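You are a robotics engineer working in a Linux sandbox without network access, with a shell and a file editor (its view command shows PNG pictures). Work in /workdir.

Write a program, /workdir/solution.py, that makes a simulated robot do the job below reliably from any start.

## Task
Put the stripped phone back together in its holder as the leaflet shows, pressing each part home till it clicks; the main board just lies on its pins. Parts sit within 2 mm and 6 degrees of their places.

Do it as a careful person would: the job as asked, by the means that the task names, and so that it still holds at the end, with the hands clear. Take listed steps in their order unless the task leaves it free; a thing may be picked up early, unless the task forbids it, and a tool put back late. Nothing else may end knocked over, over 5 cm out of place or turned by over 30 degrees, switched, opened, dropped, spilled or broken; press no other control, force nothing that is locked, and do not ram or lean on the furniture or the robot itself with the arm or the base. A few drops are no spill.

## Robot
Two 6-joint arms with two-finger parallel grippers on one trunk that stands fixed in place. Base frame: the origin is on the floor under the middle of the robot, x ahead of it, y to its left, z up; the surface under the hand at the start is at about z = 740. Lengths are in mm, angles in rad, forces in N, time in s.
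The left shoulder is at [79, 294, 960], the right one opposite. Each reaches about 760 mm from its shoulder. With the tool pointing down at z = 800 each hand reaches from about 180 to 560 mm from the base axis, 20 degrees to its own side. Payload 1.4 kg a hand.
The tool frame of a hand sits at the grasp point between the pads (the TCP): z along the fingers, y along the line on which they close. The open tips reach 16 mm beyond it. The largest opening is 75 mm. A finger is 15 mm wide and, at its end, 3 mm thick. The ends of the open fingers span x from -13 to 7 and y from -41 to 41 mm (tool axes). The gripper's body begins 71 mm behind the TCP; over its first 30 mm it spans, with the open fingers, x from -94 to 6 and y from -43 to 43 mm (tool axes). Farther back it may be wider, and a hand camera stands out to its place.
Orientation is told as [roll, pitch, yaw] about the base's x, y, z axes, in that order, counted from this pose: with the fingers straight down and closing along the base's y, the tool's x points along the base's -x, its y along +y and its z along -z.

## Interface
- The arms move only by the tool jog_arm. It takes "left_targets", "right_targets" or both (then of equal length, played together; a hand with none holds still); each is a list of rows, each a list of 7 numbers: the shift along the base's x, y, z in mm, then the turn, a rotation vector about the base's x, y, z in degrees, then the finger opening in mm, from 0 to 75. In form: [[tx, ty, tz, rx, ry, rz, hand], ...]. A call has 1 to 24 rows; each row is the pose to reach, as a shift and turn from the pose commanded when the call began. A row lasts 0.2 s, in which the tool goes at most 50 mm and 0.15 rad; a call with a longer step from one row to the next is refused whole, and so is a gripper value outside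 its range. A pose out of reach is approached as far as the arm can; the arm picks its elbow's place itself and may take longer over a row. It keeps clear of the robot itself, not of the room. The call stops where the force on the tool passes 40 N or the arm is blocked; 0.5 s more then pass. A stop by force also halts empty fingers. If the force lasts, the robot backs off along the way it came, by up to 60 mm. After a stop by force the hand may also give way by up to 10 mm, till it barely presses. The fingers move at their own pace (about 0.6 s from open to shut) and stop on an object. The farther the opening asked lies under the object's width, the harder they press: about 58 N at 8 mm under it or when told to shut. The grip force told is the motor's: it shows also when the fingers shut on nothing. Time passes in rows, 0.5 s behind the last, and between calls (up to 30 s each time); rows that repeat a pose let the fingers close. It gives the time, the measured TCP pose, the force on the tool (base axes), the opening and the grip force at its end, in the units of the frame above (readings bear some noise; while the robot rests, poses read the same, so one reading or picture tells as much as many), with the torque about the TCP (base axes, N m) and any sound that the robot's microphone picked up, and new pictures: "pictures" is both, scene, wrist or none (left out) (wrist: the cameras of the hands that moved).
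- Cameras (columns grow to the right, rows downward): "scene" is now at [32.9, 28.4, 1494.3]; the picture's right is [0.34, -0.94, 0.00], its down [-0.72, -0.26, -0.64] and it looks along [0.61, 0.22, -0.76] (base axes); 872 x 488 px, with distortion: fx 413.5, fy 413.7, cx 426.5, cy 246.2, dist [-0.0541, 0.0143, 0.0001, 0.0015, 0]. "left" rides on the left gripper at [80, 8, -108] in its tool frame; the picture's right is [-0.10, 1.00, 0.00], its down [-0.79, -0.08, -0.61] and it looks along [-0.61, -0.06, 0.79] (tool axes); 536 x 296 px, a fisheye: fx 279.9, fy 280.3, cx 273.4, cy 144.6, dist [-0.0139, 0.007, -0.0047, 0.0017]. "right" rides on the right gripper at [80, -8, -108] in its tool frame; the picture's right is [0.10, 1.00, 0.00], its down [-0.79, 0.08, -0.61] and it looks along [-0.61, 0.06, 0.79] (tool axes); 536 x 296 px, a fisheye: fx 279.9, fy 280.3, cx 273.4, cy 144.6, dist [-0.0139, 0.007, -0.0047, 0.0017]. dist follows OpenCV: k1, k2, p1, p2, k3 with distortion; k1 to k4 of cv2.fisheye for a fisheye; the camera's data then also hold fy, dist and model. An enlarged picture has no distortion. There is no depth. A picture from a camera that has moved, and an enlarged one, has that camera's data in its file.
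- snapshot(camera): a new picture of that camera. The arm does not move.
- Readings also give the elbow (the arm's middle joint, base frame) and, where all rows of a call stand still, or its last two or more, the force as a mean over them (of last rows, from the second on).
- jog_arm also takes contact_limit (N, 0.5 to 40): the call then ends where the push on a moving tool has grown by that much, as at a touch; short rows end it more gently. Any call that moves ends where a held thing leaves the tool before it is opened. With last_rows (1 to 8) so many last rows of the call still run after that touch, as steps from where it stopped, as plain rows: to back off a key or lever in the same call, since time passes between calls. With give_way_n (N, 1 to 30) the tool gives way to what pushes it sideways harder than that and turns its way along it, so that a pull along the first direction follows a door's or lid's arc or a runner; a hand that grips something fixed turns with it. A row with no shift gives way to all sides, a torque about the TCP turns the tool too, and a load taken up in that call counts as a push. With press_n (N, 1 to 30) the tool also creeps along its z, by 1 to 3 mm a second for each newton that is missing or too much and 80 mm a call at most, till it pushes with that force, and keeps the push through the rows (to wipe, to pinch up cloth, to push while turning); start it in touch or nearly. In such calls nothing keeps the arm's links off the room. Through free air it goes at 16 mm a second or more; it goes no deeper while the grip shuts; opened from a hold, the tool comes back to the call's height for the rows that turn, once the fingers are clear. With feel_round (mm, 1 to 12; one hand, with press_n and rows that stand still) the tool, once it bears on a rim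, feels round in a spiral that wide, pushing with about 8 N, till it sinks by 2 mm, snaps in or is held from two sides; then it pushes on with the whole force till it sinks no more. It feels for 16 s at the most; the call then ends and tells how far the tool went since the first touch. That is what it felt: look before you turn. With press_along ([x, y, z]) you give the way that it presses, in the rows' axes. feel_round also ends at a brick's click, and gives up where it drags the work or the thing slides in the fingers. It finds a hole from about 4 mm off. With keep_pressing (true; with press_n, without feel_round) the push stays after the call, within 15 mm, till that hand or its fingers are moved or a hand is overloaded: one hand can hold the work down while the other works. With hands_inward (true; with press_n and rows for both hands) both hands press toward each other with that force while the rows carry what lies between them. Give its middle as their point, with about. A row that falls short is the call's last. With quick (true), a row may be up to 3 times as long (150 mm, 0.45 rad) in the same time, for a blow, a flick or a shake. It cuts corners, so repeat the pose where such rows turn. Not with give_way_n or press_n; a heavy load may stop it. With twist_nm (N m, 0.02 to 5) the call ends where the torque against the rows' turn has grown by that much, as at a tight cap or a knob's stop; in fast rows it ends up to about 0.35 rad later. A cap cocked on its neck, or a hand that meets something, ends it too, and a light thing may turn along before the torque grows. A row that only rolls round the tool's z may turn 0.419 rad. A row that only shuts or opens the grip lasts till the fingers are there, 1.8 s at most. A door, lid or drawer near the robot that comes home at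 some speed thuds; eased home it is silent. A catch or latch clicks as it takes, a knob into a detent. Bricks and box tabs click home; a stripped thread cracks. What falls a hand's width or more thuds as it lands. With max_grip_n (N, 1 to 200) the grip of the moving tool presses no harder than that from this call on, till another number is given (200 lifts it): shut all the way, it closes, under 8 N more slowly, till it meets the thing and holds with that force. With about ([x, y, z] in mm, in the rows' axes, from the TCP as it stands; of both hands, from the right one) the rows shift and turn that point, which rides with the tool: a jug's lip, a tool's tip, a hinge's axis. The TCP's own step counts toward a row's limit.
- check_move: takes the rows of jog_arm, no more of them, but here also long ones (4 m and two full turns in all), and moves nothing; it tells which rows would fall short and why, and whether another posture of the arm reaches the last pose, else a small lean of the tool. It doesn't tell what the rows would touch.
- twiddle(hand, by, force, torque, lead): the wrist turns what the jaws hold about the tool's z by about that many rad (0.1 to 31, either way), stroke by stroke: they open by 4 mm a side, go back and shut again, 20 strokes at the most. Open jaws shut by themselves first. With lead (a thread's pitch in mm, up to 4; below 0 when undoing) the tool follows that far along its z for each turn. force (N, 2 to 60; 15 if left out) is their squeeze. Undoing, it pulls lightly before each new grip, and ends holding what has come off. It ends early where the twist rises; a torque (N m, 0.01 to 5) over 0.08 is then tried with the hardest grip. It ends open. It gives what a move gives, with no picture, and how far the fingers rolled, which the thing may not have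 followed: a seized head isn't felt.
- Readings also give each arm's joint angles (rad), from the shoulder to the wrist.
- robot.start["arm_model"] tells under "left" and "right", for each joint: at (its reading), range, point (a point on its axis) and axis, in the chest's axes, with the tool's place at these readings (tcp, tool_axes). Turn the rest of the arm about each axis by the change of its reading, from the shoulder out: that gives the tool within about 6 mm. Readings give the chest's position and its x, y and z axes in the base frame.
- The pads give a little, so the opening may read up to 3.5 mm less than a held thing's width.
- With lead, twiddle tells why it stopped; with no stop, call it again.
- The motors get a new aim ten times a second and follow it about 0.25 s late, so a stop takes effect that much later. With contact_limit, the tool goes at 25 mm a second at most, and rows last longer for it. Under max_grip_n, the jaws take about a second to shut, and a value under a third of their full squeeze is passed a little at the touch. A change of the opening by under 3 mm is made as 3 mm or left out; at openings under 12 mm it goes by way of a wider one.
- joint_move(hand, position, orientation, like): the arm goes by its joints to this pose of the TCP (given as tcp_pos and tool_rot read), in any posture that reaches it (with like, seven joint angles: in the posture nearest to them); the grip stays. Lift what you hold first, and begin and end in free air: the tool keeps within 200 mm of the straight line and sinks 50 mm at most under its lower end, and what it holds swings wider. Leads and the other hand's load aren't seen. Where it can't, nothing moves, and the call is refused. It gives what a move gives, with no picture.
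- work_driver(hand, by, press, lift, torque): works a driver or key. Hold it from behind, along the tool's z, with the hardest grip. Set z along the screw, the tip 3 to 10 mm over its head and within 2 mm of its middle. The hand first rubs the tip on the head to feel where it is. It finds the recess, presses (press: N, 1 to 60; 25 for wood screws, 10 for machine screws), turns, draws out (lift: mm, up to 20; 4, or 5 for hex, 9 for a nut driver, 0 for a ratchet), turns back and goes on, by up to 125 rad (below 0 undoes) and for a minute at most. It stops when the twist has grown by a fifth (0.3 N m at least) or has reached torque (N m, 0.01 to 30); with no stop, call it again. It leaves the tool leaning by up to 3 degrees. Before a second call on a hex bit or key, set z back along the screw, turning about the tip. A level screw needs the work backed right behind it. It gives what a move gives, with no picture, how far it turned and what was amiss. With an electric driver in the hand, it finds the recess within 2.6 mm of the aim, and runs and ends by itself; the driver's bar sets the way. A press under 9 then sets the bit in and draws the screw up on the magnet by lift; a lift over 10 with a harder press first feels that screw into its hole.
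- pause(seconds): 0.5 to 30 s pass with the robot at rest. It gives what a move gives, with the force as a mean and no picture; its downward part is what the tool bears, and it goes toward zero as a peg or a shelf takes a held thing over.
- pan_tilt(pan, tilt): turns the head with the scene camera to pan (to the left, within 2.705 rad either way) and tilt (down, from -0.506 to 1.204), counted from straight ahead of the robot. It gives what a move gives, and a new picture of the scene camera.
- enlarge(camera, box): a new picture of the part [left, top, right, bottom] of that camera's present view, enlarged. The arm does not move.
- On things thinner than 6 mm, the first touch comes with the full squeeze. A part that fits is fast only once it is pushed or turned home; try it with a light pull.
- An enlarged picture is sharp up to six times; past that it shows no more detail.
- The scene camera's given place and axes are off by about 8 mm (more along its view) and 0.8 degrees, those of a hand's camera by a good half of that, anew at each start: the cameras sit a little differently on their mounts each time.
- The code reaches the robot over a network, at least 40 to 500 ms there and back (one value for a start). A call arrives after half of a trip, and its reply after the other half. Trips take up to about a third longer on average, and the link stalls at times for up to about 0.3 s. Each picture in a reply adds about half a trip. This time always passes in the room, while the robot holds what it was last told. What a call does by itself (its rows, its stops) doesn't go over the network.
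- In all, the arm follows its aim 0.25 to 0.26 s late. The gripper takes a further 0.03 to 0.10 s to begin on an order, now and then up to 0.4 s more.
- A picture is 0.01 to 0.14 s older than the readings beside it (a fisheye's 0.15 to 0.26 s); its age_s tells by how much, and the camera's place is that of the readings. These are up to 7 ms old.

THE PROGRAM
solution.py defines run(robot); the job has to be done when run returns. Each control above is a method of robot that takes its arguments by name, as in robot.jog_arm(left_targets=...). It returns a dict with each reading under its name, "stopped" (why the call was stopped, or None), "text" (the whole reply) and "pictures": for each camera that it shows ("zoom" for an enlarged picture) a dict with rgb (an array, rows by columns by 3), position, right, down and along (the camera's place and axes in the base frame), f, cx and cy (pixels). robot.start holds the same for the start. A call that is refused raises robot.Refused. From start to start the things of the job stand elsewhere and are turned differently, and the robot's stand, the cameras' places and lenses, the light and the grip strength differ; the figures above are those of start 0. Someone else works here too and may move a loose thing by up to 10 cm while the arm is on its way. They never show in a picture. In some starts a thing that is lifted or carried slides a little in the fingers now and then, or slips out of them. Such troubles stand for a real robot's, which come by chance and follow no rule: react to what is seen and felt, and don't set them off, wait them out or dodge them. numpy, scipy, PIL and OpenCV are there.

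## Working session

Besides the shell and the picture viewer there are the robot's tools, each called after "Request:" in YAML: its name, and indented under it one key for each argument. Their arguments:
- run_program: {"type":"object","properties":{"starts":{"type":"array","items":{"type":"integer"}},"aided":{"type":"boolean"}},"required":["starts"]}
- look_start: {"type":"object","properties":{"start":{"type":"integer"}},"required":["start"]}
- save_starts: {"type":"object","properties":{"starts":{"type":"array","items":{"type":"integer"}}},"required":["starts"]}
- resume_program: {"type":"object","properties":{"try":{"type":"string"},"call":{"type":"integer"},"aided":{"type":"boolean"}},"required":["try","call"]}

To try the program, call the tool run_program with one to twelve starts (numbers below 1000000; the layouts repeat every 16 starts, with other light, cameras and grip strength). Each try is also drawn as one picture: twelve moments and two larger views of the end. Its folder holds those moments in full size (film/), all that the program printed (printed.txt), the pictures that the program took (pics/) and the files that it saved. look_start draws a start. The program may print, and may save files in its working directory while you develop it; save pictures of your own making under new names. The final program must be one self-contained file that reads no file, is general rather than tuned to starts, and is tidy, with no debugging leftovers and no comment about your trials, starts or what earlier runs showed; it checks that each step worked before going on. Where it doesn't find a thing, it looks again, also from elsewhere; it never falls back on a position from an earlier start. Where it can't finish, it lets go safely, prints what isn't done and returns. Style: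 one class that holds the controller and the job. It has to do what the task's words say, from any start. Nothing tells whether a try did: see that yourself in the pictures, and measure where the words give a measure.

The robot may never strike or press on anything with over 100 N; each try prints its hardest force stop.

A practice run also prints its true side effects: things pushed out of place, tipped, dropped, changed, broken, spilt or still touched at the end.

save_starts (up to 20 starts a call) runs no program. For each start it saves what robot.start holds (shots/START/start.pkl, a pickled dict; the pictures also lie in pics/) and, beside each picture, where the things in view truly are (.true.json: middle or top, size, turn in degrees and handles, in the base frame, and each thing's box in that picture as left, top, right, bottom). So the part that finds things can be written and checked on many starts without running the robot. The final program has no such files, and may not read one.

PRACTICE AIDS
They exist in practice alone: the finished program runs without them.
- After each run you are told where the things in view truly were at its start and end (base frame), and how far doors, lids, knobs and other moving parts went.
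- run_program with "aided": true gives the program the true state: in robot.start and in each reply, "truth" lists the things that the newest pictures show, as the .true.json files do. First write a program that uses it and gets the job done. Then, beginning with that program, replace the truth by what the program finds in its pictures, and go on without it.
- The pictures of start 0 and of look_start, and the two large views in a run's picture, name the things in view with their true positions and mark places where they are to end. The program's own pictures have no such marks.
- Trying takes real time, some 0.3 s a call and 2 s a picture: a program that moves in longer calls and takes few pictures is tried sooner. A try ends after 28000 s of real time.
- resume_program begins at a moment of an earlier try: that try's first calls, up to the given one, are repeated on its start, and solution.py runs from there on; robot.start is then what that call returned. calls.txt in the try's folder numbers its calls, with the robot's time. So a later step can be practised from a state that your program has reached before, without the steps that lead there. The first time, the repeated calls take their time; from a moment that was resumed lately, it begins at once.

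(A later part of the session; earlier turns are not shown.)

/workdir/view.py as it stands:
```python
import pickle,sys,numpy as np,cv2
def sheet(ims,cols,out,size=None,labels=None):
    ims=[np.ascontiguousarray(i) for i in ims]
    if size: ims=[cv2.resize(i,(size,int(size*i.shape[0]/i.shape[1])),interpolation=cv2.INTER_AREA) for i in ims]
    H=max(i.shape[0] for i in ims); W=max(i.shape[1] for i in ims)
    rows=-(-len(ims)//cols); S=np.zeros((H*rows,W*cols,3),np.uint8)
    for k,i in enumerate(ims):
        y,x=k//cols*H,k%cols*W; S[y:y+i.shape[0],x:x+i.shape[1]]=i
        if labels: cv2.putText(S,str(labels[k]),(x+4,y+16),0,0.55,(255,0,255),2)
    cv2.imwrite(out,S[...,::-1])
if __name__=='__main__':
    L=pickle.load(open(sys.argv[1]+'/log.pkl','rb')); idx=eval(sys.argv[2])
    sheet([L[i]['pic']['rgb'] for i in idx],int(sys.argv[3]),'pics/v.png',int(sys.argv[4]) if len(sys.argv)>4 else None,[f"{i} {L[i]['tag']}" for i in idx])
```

View /workdir/pics/v.png

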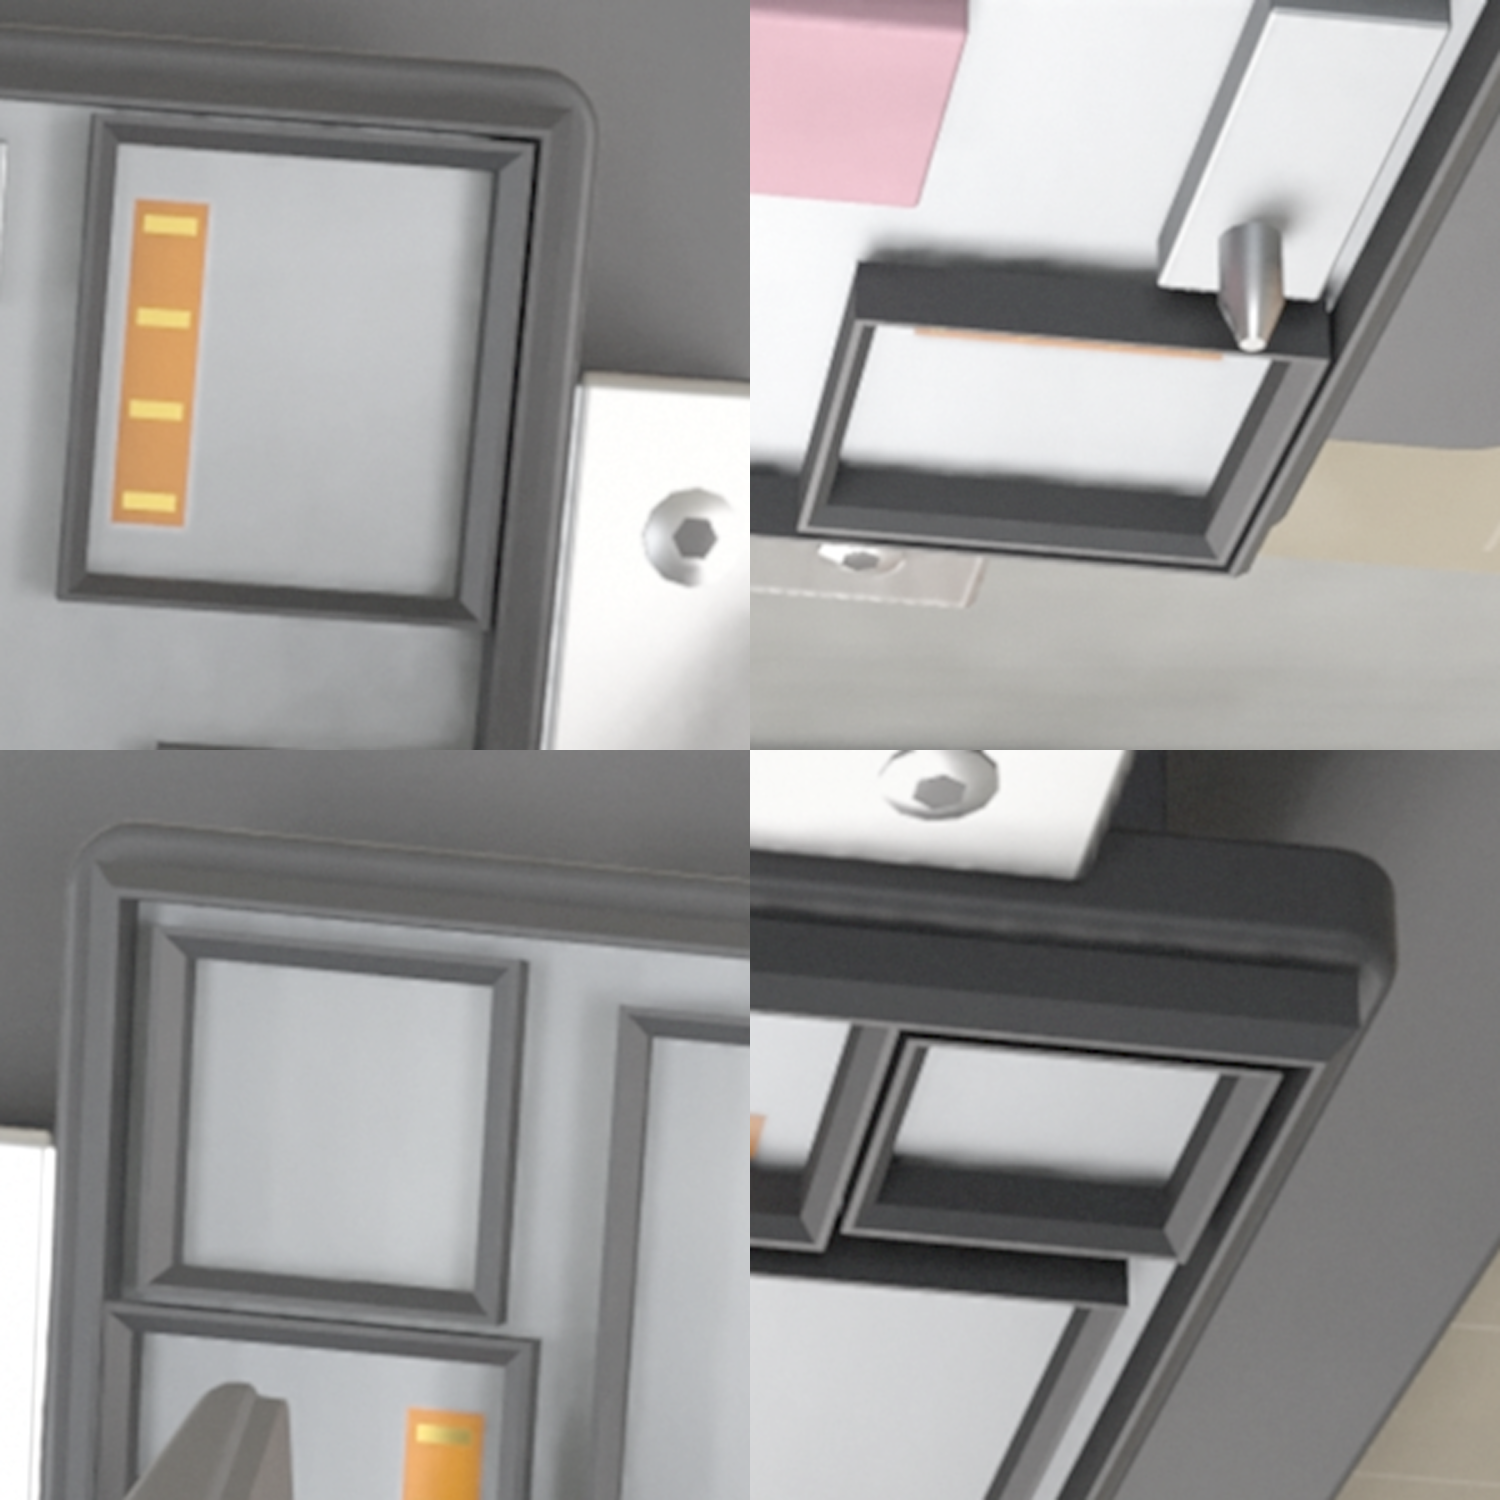

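```bash
cd /workdir; python3 - <<'EOF'
import pickle,cv2,numpy as np
np.set_printoptions(precision=4,suppress=True,linewidth=200)
L=pickle.load(open('/workdir/runs/005_start0/log.pkl','rb'))
for i in [0,1,2,4,29]:
    print(L[i]['box'],{k:v for k,v in L[i]['pic'].items() if k!='rgb'})
from view import sheet
def g(i):
    a=cv2.resize(L[i]['pic']['rgb'],None,fx=1.8,fy=1.8,interpolation=cv2.INTER_CUBIC)
    a=(255*(a/255.)**0.7).astype(np.uint8)
    for k in range(0,536,50):
        cv2.putText(a,str(k),(int(k*1.8),12),0,0.4,(255,0,0),1); cv2.putText(a,str(k),(0,int(k*1.8)+4),0,0.4,(255,0,0),1)
        for j in range(0,536,50): cv2.drawMarker(a,(int(k*1.8),int(j*1.8)),(0,255,0),0,7)
    return a
sheet([g(0),g(29)],2,'pics/v.png')
EOF
```

```text
[153, 20, 393, 260] {'position': array([566.1,  -6.1, 947. ]), 'right': array([0.9961, 0.0789, 0.0387]), 'down': array([ 0.0715, -0.9833,  0.1674]), 'along': array([ 0.0512, -0.164 , -0.9851]), 'f': 540.4, 'cx': 268.9, 'cy': 279.6, 'age_s': 0.183}
[190, 50, 280, 140] {'position': array([566. ,  -5.9, 947. ]), 'right': array([0.9961, 0.0794, 0.0387]), 'down': array([ 0.072 , -0.9832,  0.1674]), 'along': array([ 0.0513, -0.164 , -0.9851]), 'f': 1544.4, 'cx': 496.6, 'cy': 561.2, 'age_s': 0.19}
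[265, 50, 355, 140] {'position': array([565.9,  -5.9, 947. ]), 'right': array([0.9961, 0.0796, 0.0387]), 'down': array([ 0.0721, -0.9832,  0.1674]), 'along': array([ 0.0514, -0.164 , -0.9851]), 'f': 1548.5, 'cx': 49.3, 'cy': 561.3, 'age_s': 0.196}
[265, 120, 355, 210] {'position': array([565.9,  -5.9, 947. ]), 'right': array([0.9961, 0.0797, 0.0388]), 'down': array([ 0.0722, -0.9832,  0.1674]), 'along': array([ 0.0514, -0.1639, -0.9851]), 'f': 1589.6, 'cx': 48.4, 'cy': 144.8, 'age_s': 0.2}
[153, 20, 393, 260] {'position': array([343.4, -30.7, 869.2]), 'right': array([-0.0772,  0.9958, -0.0501]), 'down': array([0.3672, 0.0751, 0.9271]), 'along': array([ 0.927 ,  0.0532, -0.3714]), 'f': 540.4, 'cx': 268.9, 'cy': 279.6, 'age_s': 0.197}
```

View /workdir/pics/v.png

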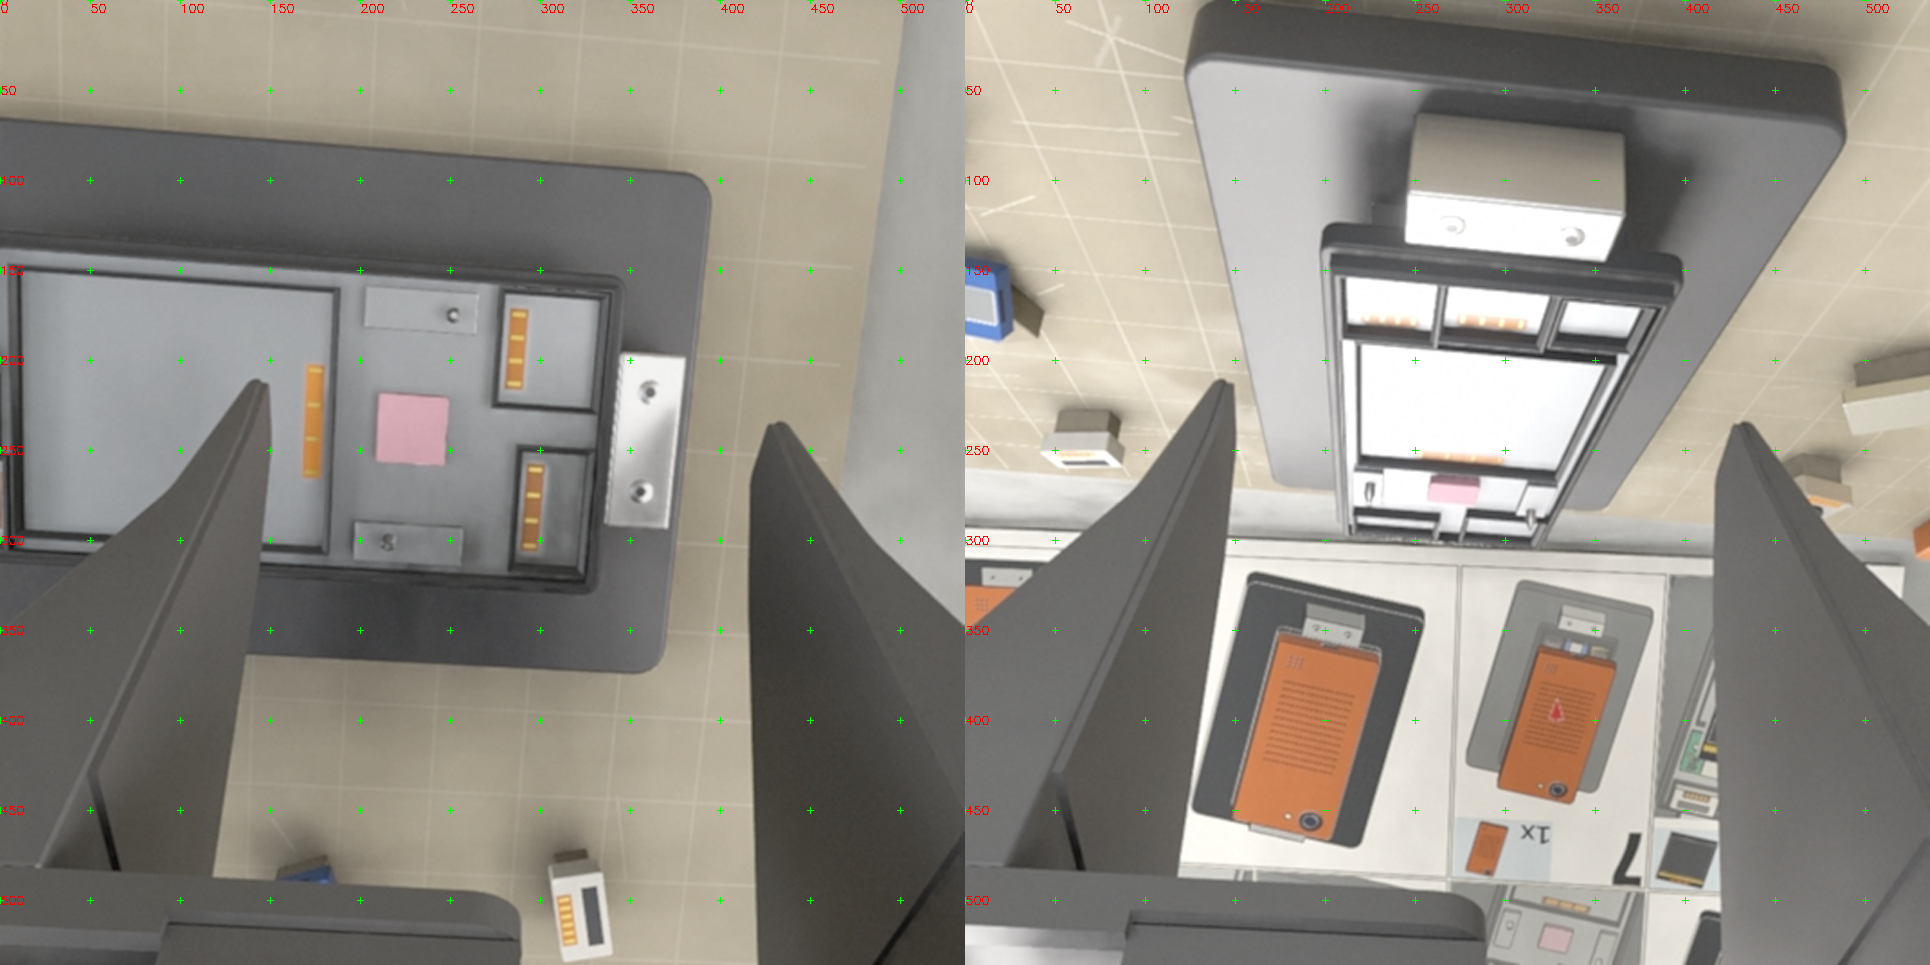

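```bash
cd /workdir; cat > t2.py <<'EOF'
import pickle,cv2,numpy as np
from scipy.optimize import least_squares
from scipy.spatial.transform import Rotation as Ro
np.set_printoptions(precision=2,suppress=True,linewidth=200)
L=pickle.load(open('/workdir/runs/005_start0/log.pkl','rb'))
def cam(i):
    p=L[i]['pic']; return np.array([p['right'],p['down'],p['along']]).T,p['position'],p['f'],np.array([p['cx'],p['cy']])
def back(i,u,z):
    R,t,f,c=cam(i); d=R@np.r_[(np.array(u)/1.8-c)/f,1]; P=t+d*(z-t[2])/d[2]; return np.array([-(P[1]+25),P[0]-530])
print('base',back(0,(712,174),756),back(0,(660,674),756),back(0,(0,118),756))
for n,u in dict(pinkA=(378,393),pinkC=(444,464),camin=(505,292),camin2=(592,408),ear=(521,453),ear2=(580,566),bat=(333,292),bat2=(24,530),batst=(309,364),batst2=(321,478),camst=(511,309),camst2=(523,390),earst=(528,464),earst2=(539,551),bl=(365,286),bl2=(476,334),br=(354,521),br2=(461,566),pin1=(453,316),pin2=(388,542),cl=(622,352),cl2=(668,528),scr=(648,392),scr2=(641,491),corner=(626,278),corner2=(597,593)).items(): print(n,back(0,u,776))
for u in [(165,110),(268,45),(375,50),(482,55),(590,60),(695,65),(800,68),(345,700),(440,700),(540,700),(637,700)]: print(back(0,u,746))
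EOF
python3 t2.py
```

```text
base [-53.55  84.27] [45.99 85.21] [-52.12 -48.24]
pinkA [-8.53 25.  ]
pinkC [ 3.05 37.36]
camin [-27.49  45.68]
camin2 [-8.8  62.64]
ear [ 0.09 50.81]
ear2 [19.8  63.25]
bat [-25.11  16.3 ]
bat2 [ 20.19 -35.45]
batst [-12.61  12.83]
batst2 [ 7.14 15.91]
camst [-24.71  46.95]
camst2 [-11.    50.21]
earst [ 1.95 52.22]
earst2 [17.55 55.58]
bl [-26.56  21.68]
bl2 [-19.99  41.25]
br [14.44 22.13]
br2 [21.3  41.75]
pin1 [-22.73  37.05]
pin2 [17.82 28.39]
cl [-18.92  66.94]
cl2 [11.67 78.51]
scr [-12.35  72.25]
scr2 [ 5.3  72.89]
corner [-31.54  66.33]
corner2 [24.6  66.84]
[-58.08 -21.32]
[-71.7   -2.07]
[-72.63  18.45]
[-73.58  39.16]
[-74.55  60.27]
[-75.48  81.  ]
[-76.78 101.88]
[59.7  19.99]
[58.39 40.44]
[56.99 62.15]
[55.63 83.38]
```

```bash
cd /workdir; cat > geo.py <<'EOF'
import numpy as np, cv2
from scipy.spatial import ConvexHull
from scipy.spatial.transform import Rotation as Ro

def rot(v): return Ro.from_rotvec(v).as_matrix()
def pose(R=np.eye(3), t=(0,0,0)):
    T=np.eye(4); T[:3,:3]=R; T[:3,3]=t; return T
def apply(T,P): return P@T[:3,:3].T+T[:3,3]
inv=np.linalg.inv
def rect(x,y,w,h): return np.array([[x-w/2,y-h/2],[x+w/2,y-h/2],[x+w/2,y+h/2],[x-w/2,y+h/2]],float)
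def disc(x,y,r,n=16):
    a=np.arange(n)*2*np.pi/n; return np.c_[x+r*np.cos(a),y+r*np.sin(a)]
def ring(o,z): return np.c_[o,np.full(len(o),float(z))]
def prism(o,z0,z1): return np.r_[ring(o,z0),ring(o,z1)]
def walls(x,y,w,h,section):
    rings=np.array([ring(rect(x,y,w+2*d,h+2*d),z) for d,z in section])
    return [rings[:,[k,(k+1)%4]].reshape(-1,3) for k in range(4)]
def hull(V):
    H=ConvexHull(V); planes=[]; faces=[]
    for eq in H.equations:
        if not any(np.abs(eq-p).max()<1e-5 for p in planes): planes.append(eq)
    planes=np.array(planes); on=np.abs(V@planes[:,:3].T+planes[:,3])<1e-5
    shared=on.astype(int)@on.T.astype(int)
    return planes,np.argwhere(np.triu(shared>=2,1))
def build(solids):
    V=[];E=[];PL=[];first=[];mat=[];own=[];n=0;m=0
    for k,(v,c) in enumerate(solids):
        p,e=hull(v); V.append(v);E.append(e+n);PL.append(p);first.append(m);mat.append(c);own+= [k]*len(e);n+=len(v);m+=len(p)
    return dict(V=np.vstack(V),E=np.vstack(E),PL=np.vstack(PL),first=np.array(first),mat=mat,own=np.array(own))
def cast(M,o,D):
    PL=M['PL'].astype(np.float32); den=D.astype(np.float32)@PL[:,:3].T; den[np.abs(den)<1e-9]=1e-9
    t=-(PL[:,:3]@o.astype(np.float32)+PL[:,3])/den
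    tin=np.maximum.reduceat(np.where(den<0,t,-1e9),M['first'],axis=1); tout=np.minimum.reduceat(np.where(den>0,t,1e9),M['first'],axis=1)
    tin[(tin>tout)|(tin<0)]=np.inf
    k=tin.argmin(1); return tin[np.arange(len(k)),k],k
EOF
cat > pg.py <<'EOF'
# photogrammetry with a parametric model
import pickle,sys,json
from geo import *
from view import sheet
from scipy.optimize import least_squares
from scipy.ndimage import map_coordinates
np.set_printoptions(precision=2,suppress=True,linewidth=200)
def camT(p): return pose(np.array([p['right'],p['down'],p['along']]).T,p['position'])
def proj(p,T,P):
    Q=apply(T,P); return Q[:,:2]/Q[:,2:]*p['f']+[p['cx'],p['cy']]
def samples(M,p,T,step=8,alledges=False,skip=('finger',)):
    """T: object in camera"""
    A,B=M['V'][M['E'][:,0]],M['V'][M['E'][:,1]]
    a,b=proj(p,T,A),proj(p,T,B); ln=np.linalg.norm(a-b,axis=1); n=np.minimum((ln/step).astype(int),400)
    e=np.repeat(np.arange(len(n)),n); s=(np.arange(len(e))-np.repeat(np.cumsum(n)-n,n)+.5)/n[e]
    P=A[e]+(B-A)[e]*s[:,None]; u=proj(p,T,P); N=((b-a)/np.maximum(ln,1e-9)[:,None])[e][:,::-1]*[1,-1]
    H,W=p['rgb'].shape[:2]; z=apply(T,P)[:,2]; ok=(u>4).all(1)&(u[:,0]<W-5)&(u[:,1]<H-5)&(z>20)
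    e,s,P,u,N,z=e[ok],s[ok],P[ok],u[ok],N[ok],z[ok]
    Ti=inv(T); res=[]
    for sg in (-1,1):
        D=np.c_[(u+sg*0.4*N-[p['cx'],p['cy']])/p['f'],np.ones(len(u))]@Ti[:3,:3].T
        res.append(cast(M,Ti[:3,3],D))
    mats=np.array(M['mat']+['bg']); (t0,k0),(t1,k1)=res
    k0=np.where(np.isfinite(t0),k0,-1);k1=np.where(np.isfinite(t1),k1,-1)
    vis=((k0==M['own'][e])&(np.abs(t0-z)<0.8))|((k1==M['own'][e])&(np.abs(t1-z)<0.8))
    vis&=np.minimum(t0,t1)>z-0.8
    m0,m1=mats[k0],mats[k1]
    ok=vis&((m0!=m1)|alledges)&~np.isin(m0,skip)&~np.isin(m1,skip)
    return dict(e=e[ok],s=s[ok],P=P[ok],u=u[ok],N=N[ok],m0=m0[ok],m1=m1[ok])
COL=dict(dark=(60,60,62),metal=(170,172,175),mat=(165,152,125),bg=(165,152,125),orange=(215,130,40),pink=(215,150,170),blue=(45,85,175),green=(20,100,60),gold=(180,135,40),white=(215,212,205),cover=(205,105,50),yellow=(225,190,60),gray=(90,90,95))
F=np.array([[1/3,1/3,1/3],[1,0,-1],[-.5,1,-.5]])
def weights(m0,m1):
    d=np.array([np.array(COL[b])-COL[a] for a,b in zip(m0,m1)],float).reshape(-1,3)@F.T
    sd=np.where(((m0=='metal')|(m1=='metal'))[:,None],[60,12,8.],[30,12,8.])
    w=d/sd**2; w/=np.maximum((w*d).sum(1),1e-9)[:,None]; return w@F
def measure(p,S,rng):
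    img=p.setdefault('sm',cv2.GaussianBlur(p['rgb'].astype(np.float32),(0,0),0.8))
    o=np.arange(-rng-1,rng+1.01,0.5); X=(S['u'][:,None]+o[None,:,None]*S['N'][:,None]).astype(np.float32); Tn=(S['N'][:,::-1]*[1,-1]).astype(np.float32)[:,None]
    I=sum(cv2.remap(img,(X+k*Tn)[...,0],(X+k*Tn)[...,1],cv2.INTER_CUBIC,borderMode=cv2.BORDER_REPLICATE) for k in(-2,0,2))/3
    g=np.einsum('nkc,nc->nk',I,weights(S['m0'],S['m1'])); g=g[:,2:]-g[:,:-2]; o=o[1:-1]
    k=(g*np.exp(-0.5*(o/rng)**2))[:,1:-1].argmax(1)+1; i=np.arange(len(k))
    for _ in range(2): k=np.clip(k+np.where(g[i,k+1]>g[i,k],1,np.where(g[i,k-1]>g[i,k],-1,0)),1,len(o)-2)
    a,b,c=g[i,k-1],g[i,k],g[i,k+1]; ok=(b>=a)&(b>=c)&(b>0.05)
    return o[k]+0.25*(a-c)/np.minimum(a-2*b+c,-1e-9),ok,b
def dpose(T,x,c=np.zeros(3)):
    R=rot(x[3:]); return T@pose(R,x[:3]+c-R@c)
def overlay(p,S,scale=1.5,g=0.7):
    a=cv2.resize((255*(p['rgb']/255.)**g).astype(np.uint8),None,fx=scale,fy=scale,interpolation=cv2.INTER_CUBIC)
    for u in S['u']: cv2.circle(a,tuple(np.round(((u+.5)*scale-.5)*16).astype(int)),14,(0,255,0),-1,cv2.LINE_AA,4)
    return a
def bundle(make,par,free,pics,Ts,groups,ranges,extra=None,step=8,psig=1.0):
    """pics[i] seen with Ts[groups[i]]"""
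    par=dict(par); p0=dict(par)
    for rng in ranges:
        M=build(make(par)); V0=M['V']; dV=[]
        for k in free: dV.append((np.vstack([v for v,_ in make({**par,k:par[k]+.01})])-V0)/.01)
        dV=np.array(dV).reshape(len(free),len(V0),3); rows=[];res=[]
        for p,g in zip(pics,groups):
            T=Ts[g]; S=samples(M if extra is None else build(make(par)+extra(p,T)),p,T,step)
            if not len(S['u']): continue
            d,ok,b=measure(p,S,rng); Q=apply(T,S['P']); N=S['N']
            gq=np.c_[N,-(N*Q[:,:2]).sum(1)/Q[:,2]]*(p['f']/Q[:,2:]); go=gq@T[:3,:3]
            J=np.zeros((len(d),len(free)+6*len(Ts)),np.float32)
            if free:
                Ee=M['E'][S['e']]; dP=dV[:,Ee[:,0]]*(1-S['s'])[None,:,None]+dV[:,Ee[:,1]]*S['s'][None,:,None]
                J[:,:len(free)]=np.einsum('knc,nc->nk',dP,go)
            J[:,len(free)+6*g:len(free)+6*g+6]=np.c_[go,np.cross(S['P'],go)]
            rows.append(J[ok]);res.append(d[ok])
        J=np.vstack(rows).astype(float);r=np.concatenate(res); pr=np.r_[np.full(len(free),1/psig**2),np.tile([.01]*3+[100]*3,len(Ts))]
        x0=np.r_[[p0[k]-par[k] for k in free],np.zeros(6*len(Ts))]; x=np.zeros(J.shape[1])
        for it in range(8):
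            w=1/(1+((r-J@x)/max(0.5,rng/4))**2); Hh=J.T@(J*w[:,None])+np.diag(pr); x=np.linalg.solve(Hh,J.T@(w*r)+pr*x0)
        for k,v in zip(free,x): par[k]+=v
        for g in range(len(Ts)): Ts[g]=dpose(Ts[g],x[len(free)+6*g:][:6])
        print('rng',rng,'n',len(r),'med',np.median(np.abs(r-J@x)).round(3))
    sd=np.sqrt(np.diag(inv(Hh)))
    print(', '.join(f'{k}={par[k]:.2f}({s:.2f})' for k,s in zip(free,sd)))
    return par,Ts
def coarse(M,p,T,rng=40):
    best=None; img=cv2.GaussianBlur(p['rgb'].astype(np.float32),(0,0),2); gx=cv2.Sobel(img,-1,1,0)/8; gy=cv2.Sobel(img,-1,0,1)/8
    S=samples(M,p,T); w=weights(S['m0'],S['m1']); sh=np.mgrid[-rng:rng+1:2,-rng:rng+1:2].reshape(2,-1).T
    c=S['u'].mean(0)
    for sc in (0.97,1,1.03,1.06):
      for a in (-.04,-.02,0,.02,.04):
        u=(S['u']-c)@rot([0,0,a])[:2,:2].T*sc+c; X=np.round(u[::3][None]+sh[:,None]).astype(int); X=np.clip(X,0,[img.shape[1]-1,img.shape[0]-1])
        v=(np.einsum('snc,nc->sn',gx[X[...,1],X[...,0]],w[::3])*S['N'][::3,0]+np.einsum('snc,nc->sn',gy[X[...,1],X[...,0]],w[::3])*S['N'][::3,1])
        v=np.clip(v,-.02,.06).mean(1); k=v.argmax()
        if best is None or v[k]>best[0]: best=(v[k],u+sh[k])
    K=np.array([[p['f'],0,p['cx']],[0,p['f'],p['cy']],[0,0,1]])
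    r=least_squares(lambda x:np.r_[(proj(p,dpose(T,x),S['P'])-best[1]).ravel(),x[3:]*300],np.zeros(6))
    return dpose(T,r.x)
EOF
cat > fm.py <<'EOF'
from pg import *
par=dict(zb=10,zf=30,zc=28,cw=30,cy0=64.5,cy1=76.5,zbody=24,bw=58,bl=128,rw=51,rl=122,rt=2,rh=4,rc=1,rch=2,
 wh=4,wt=1.4,wc=1.1,wv=2,bh=3,bv=1.5,
 camx=-14,camy=52,camw=18.6,camh=16.6,earx=13.4,eary=54.7,earw=20.6,earh=11.6,batx=0,baty=-10.3,batw=44.6,bath=52.6,
 motx=-17.5,moty=-53,motw=12.6,moth=12.6,portx=-0.5,porty=-52,portw=16.6,porth=15.6,spkx=17,spky=-51,spkw=14.6,spkh=17.6,
 pinkx=0,pinky=30,pinkw=11.5,pinkh=12,pinkz=2,
 scamy=46.3,scamw=13,seary=51.4,searw=15,sbaty=13.2,sbatw=19,sporty=-46.5,sportw=11,sspky=-44.5,sspkw=9,sh=3)
def frame(q):
    S=[(prism(rect(0,0,100,164),0,q['zb']),'dark'),(prism(rect(0,0,q['bw'],q['bl']),q['zbody'],q['zf']-.05),'dark'),(prism(rect(0,0,q['rw'],q['rl']),q['zbody'],q['zf']),'metal')]
    z=q['zf']
    for s in(-1,1): S.append((prism(rect(0,s*(q['cy0']+q['cy1'])/2,q['cw'],q['cy1']-q['cy0']),q['zb'],q['zc']),'metal'))
    S+=[(v,'dark') for v in walls(0,0,q['rw'],q['rl'],[(0,z),(0,z+q['rh']),(q['rt']-q['rc'],z+q['rh']),(q['rt'],z+q['rh']-q['rch']),(q['rt'],z)])]
    for n in ['cam','ear','bat','mot','port','spk']:
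        h,v=(q['bh'],q['bv']) if n=='bat' else (q['wh'],q['wv'])
        S+=[(w,'dark') for w in walls(q[n+'x'],q[n+'y'],q[n+'w'],q[n+'h'],[(0,z),(0,z+v),(q['wc'],z+h),(q['wt'],z+h),(q['wt'],z)])]
        if n!='mot': S.append((prism(rect(q[n+'x'],q['s'+n+'y'],q['s'+n+'w'],q['sh']),z,z+.1),'orange'))
    S.append((prism(rect(q['pinkx'],q['pinky'],q['pinkw'],q['pinkh']),z,z+q['pinkz']),'pink'))
    return S
def fingers(p,T,op=75):
    S=[]
    for s in(-1,1):
        V=np.array([[x,s*(op/2+y),z] for x,y,z in [(12,-3,20),(12,6,20),(-3,-3,20),(-3,6,20),(12,-3,-71),(-94,-3,-71),(12,30,-71),(-94,30,-71)]])
        S.append((apply(inv(T)@p['tool'],V),'finger'))
    return S
def toolT(l):
    h=l['cam']; s=l['state']; return pose(Ro.from_euler('xyz',s[h+'_tool_rot']).as_matrix()@np.diag([-1.,1,-1]),s[h+'_tcp_pos'])
if __name__=='__main__':
    L=pickle.load(open('runs/005_start0/log.pkl','rb'))
    TF=pose(rot([0,0,-np.pi/2]),[530,-25,746]); wide=[0,5,10,24,29]; Ts=[]
    for l in L: l['pic']['tool']=inv(camT(l['pic']))@toolT(l)
    for i in wide:
        p=L[i]['pic']; T=inv(camT(p))@TF; Ts.append(coarse(build(frame(par)+fingers(p,T)),p,T))
    pics=[L[i]['pic'] for i in wide]
    par,Ts=bundle(frame,par,[],pics,Ts,range(5),[8,6,4],fingers)
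    pickle.dump((par,Ts),open('fm0.pkl','wb'))
    sheet([overlay(p,samples(build(frame(par)+fingers(p,T)),p,T,5),1.2) for p,T in zip(pics,Ts)],3,'pics/v.png')
EOF
time python3 fm.py
```

```text
rng 8 n 2051 med 0.945
rng 6 n 2063 med 0.939
rng 4 n 2001 med 0.828

real	0m3.684s
user	0m4.535s
sys	0m0.446s
```

View /workdir/pics/v.png

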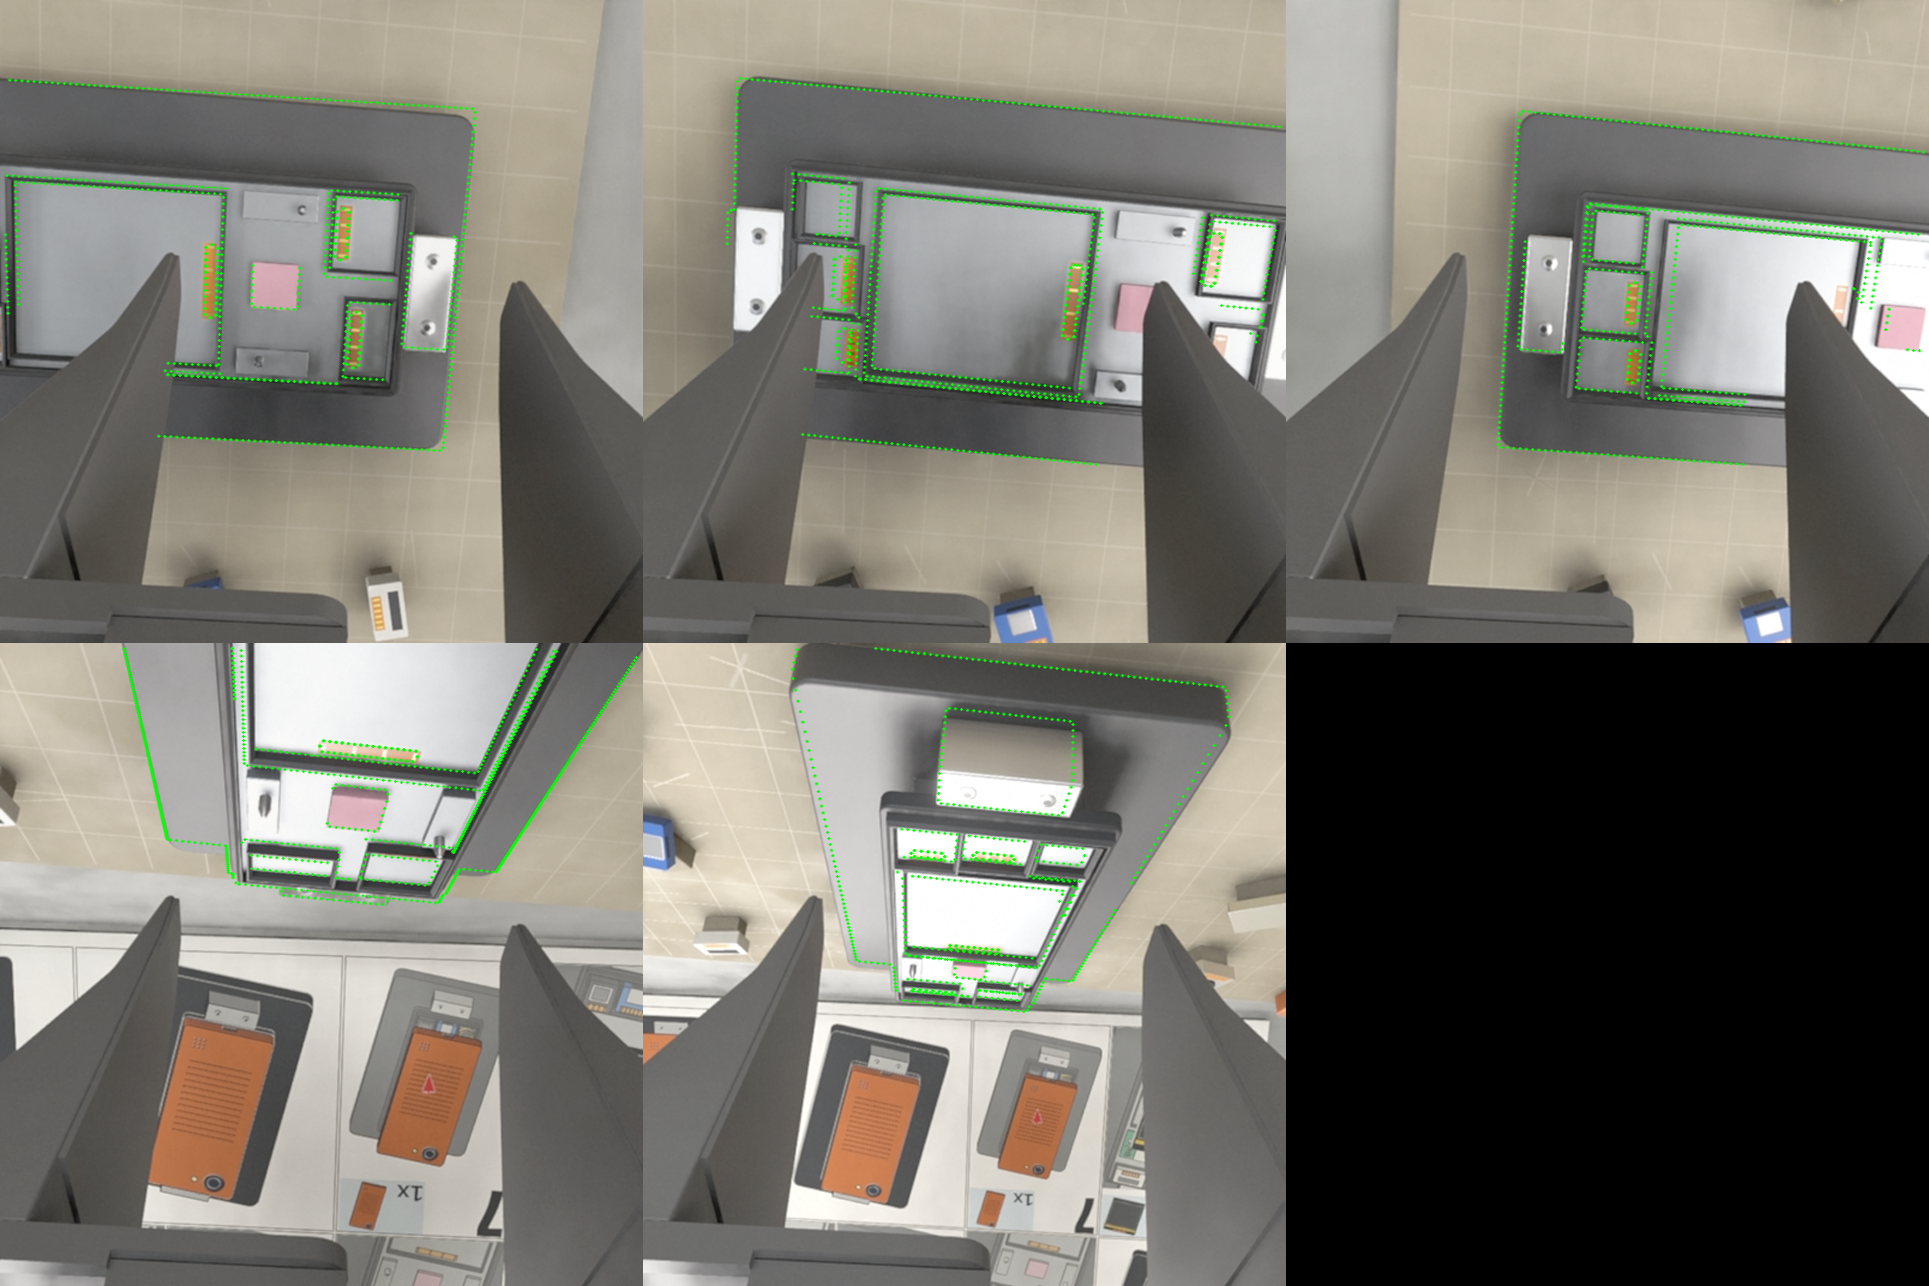

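```bash
cd /workdir; sed -i "s/T=Ts\[g\]; S=samples(M if/T=p.get('off',np.eye(4))@Ts[g]; S=samples(M if/" pg.py; cat > fm2.py <<'EOF'
from fm import *
L=pickle.load(open('runs/005_start0/log.pkl','rb'))
par,Ts=pickle.load(open('fm0.pkl','rb')); wide=[0,5,10,24,29]
for l in L: l['pic']['tool']=inv(camT(l['pic']))@toolT(l)
pics=[L[i]['pic'] for i in wide]
fixed=['bw','bl','zbody','rt','rc','rch','wv','bv']
free=[k for k in par if k not in fixed]
par.update(batw=45,bath=52.6,baty=-11,camx=-15,portx=-1,spkx=16.5)
par,Ts=bundle(frame,par,['zb','zf','zc','cw','cy0','cy1','rw','rl','baty','pinky','camx','camy','earx','eary','motx','moty','portx','porty','spkx','spky'],pics,Ts,range(5),[8,6,6,4,4],fingers,psig=3)
par,Ts=bundle(frame,par,free,pics,Ts,range(5),[4,4,3,3],fingers,step=5)
allp=[];grp=[]
for g,i in enumerate(wide):
    for k in range(5):
        p=L[i+k]['pic']; p['off']=inv(camT(p))@camT(L[i]['pic']); allp.append(p); grp.append(g)
par,Ts=bundle(frame,par,free,allp,Ts,grp,[8,6,4,3,3],fingers)
pickle.dump((par,Ts),open('fm1.pkl','wb'))
ims=[]
for k in [2,4,6,12,18,23]:
    p=allp[k]; T=p['off']@Ts[grp[k]]; ims.append(overlay(p,samples(build(frame(par)+fingers(p,T)),p,T,9,True),1.2))
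sheet(ims,3,'pics/v.png')
for T,i in zip(Ts,wide):
    W=camT(L[i]['pic'])@T; print(W[:3,3],np.degrees(Ro.from_matrix(W[:3,:3]@rot([0,0,np.pi/2])).as_rotvec()))
EOF
time python3 fm2.py
```

```text
rng 8 n 2102 med 0.566
rng 6 n 2185 med 0.417
rng 6 n 2142 med 0.394
rng 4 n 2107 med 0.338
rng 4 n 2116 med 0.338
zb=12.05(0.14), zf=28.66(0.12), zc=26.85(0.15), cw=31.92(0.14), cy0=64.02(0.10), cy1=76.17(0.08), rw=52.22(0.05), rl=123.89(0.12), baty=-12.64(0.05), pinky=28.97(0.10), camx=-15.45(0.08), camy=52.05(0.07), earx=13.05(0.09), eary=54.52(0.11), motx=-17.51(0.08), moty=-52.02(0.08), portx=-0.01(0.07), porty=-51.72(0.09), spkx=17.63(0.07), spky=-50.68(0.10)
rng 4 n 3390 med 0.161
rng 4 n 3881 med 0.157
rng 3 n 4332 med 0.145
rng 3 n 4337 med 0.136
zb=11.57(0.16), zf=28.84(0.12), zc=26.78(0.13), cw=31.74(0.11), cy0=64.25(0.09), cy1=76.27(0.07), rw=52.02(0.05), rl=124.17(0.13), rh=2.50(0.09), wh=2.88(0.05), wt=1.05(0.02), wc=1.05(0.02), bh=2.77(0.04), camx=-15.03(0.04), camy=51.74(0.07), camw=18.46(0.07), camh=17.16(0.09), earx=13.04(0.06), eary=54.11(0.10), earw=20.53(0.12), earh=11.86(0.15), batx=-0.01(0.02), baty=-12.92(0.05), batw=44.90(0.05), bath=53.10(0.07), motx=-17.63(0.04), moty=-52.10(0.07), motw=12.45(0.07), moth=12.68(0.10), portx=-0.02(0.05), porty=-52.01(0.07), portw=16.77(0.10), porth=15.81(0.10), spkx=17.51(0.05), spky=-50.80(0.08), spkw=14.68(0.10), spkh=18.33(0.12), pinkx=0.06(0.08), pinky=28.44(0.09), pinkw=11.98(0.15), pinkh=12.12(0.15), pinkz=2.26(0.13), scamy=45.94(0.07), scamw=14.13(0.18), seary=50.87(0.08), searw=15.71(0.27), sbaty=10.89(0.06), sbatw=20.17(0.14), sporty=-47.00(0.06), sportw=12.13(0.16), sspky=-44.96(0.07), sspkw=10.20(0.17), sh=3.26(0.03)
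rng 8 n 10863 med 0.371
rng 6 n 11001 med 0.315
rng 4 n 10780 med 0.285
rng 3 n 10585 med 0.269
rng 3 n 10593 med 0.272
zb=11.31(0.07), zf=28.74(0.04), zc=26.84(0.04), cw=31.51(0.04), cy0=64.45(0.02), cy1=76.09(0.02), rw=51.96(0.02), rl=124.75(0.04), rh=2.20(0.02), wh=3.24(0.01), wt=1.15(0.01), wc=1.15(0.01), bh=2.88(0.01), camx=-14.90(0.01), camy=51.14(0.03), camw=18.24(0.02), camh=16.31(0.04), earx=13.11(0.01), eary=53.63(0.03), earw=20.69(0.03), earh=11.46(0.04), batx=0.01(0.01), baty=-12.93(0.02), batw=44.85(0.02), bath=52.74(0.02), motx=-17.52(0.01), moty=-52.19(0.02), motw=12.59(0.02), moth=12.62(0.02), portx=-0.02(0.01), porty=-52.13(0.02), portw=16.68(0.02), porth=15.57(0.02), spkx=17.51(0.01), spky=-51.09(0.02), spkw=14.63(0.02), spkh=17.64(0.03), pinkx=-0.00(0.01), pinky=27.90(0.07), pinkw=11.92(0.03), pinkh=12.68(0.14), pinkz=2.36(0.07), scamy=45.78(0.04), scamw=14.35(0.11), seary=50.90(0.05), searw=16.18(0.08), sbaty=10.75(0.02), sbatw=20.20(0.04), sporty=-47.01(0.02), sportw=12.13(0.03), sspky=-45.04(0.02), sspkw=10.12(0.04), sh=3.26(0.01)
[533.07 -21.76 746.04] [0.73 0.16 0.49]
[534.7  -22.19 746.88] [ 0.9  -0.08 -0.19]
[535.19 -23.53 745.44] [ 0.81  0.45 -0.36]
[532.33 -16.61 748.72] [ 0.07  0.41 -0.41]
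[533.5  -17.24 748.22] [-0.03  0.47 -0.45]
real	0m6.420s
user	0m12.053s
sys	0m0.375s
```

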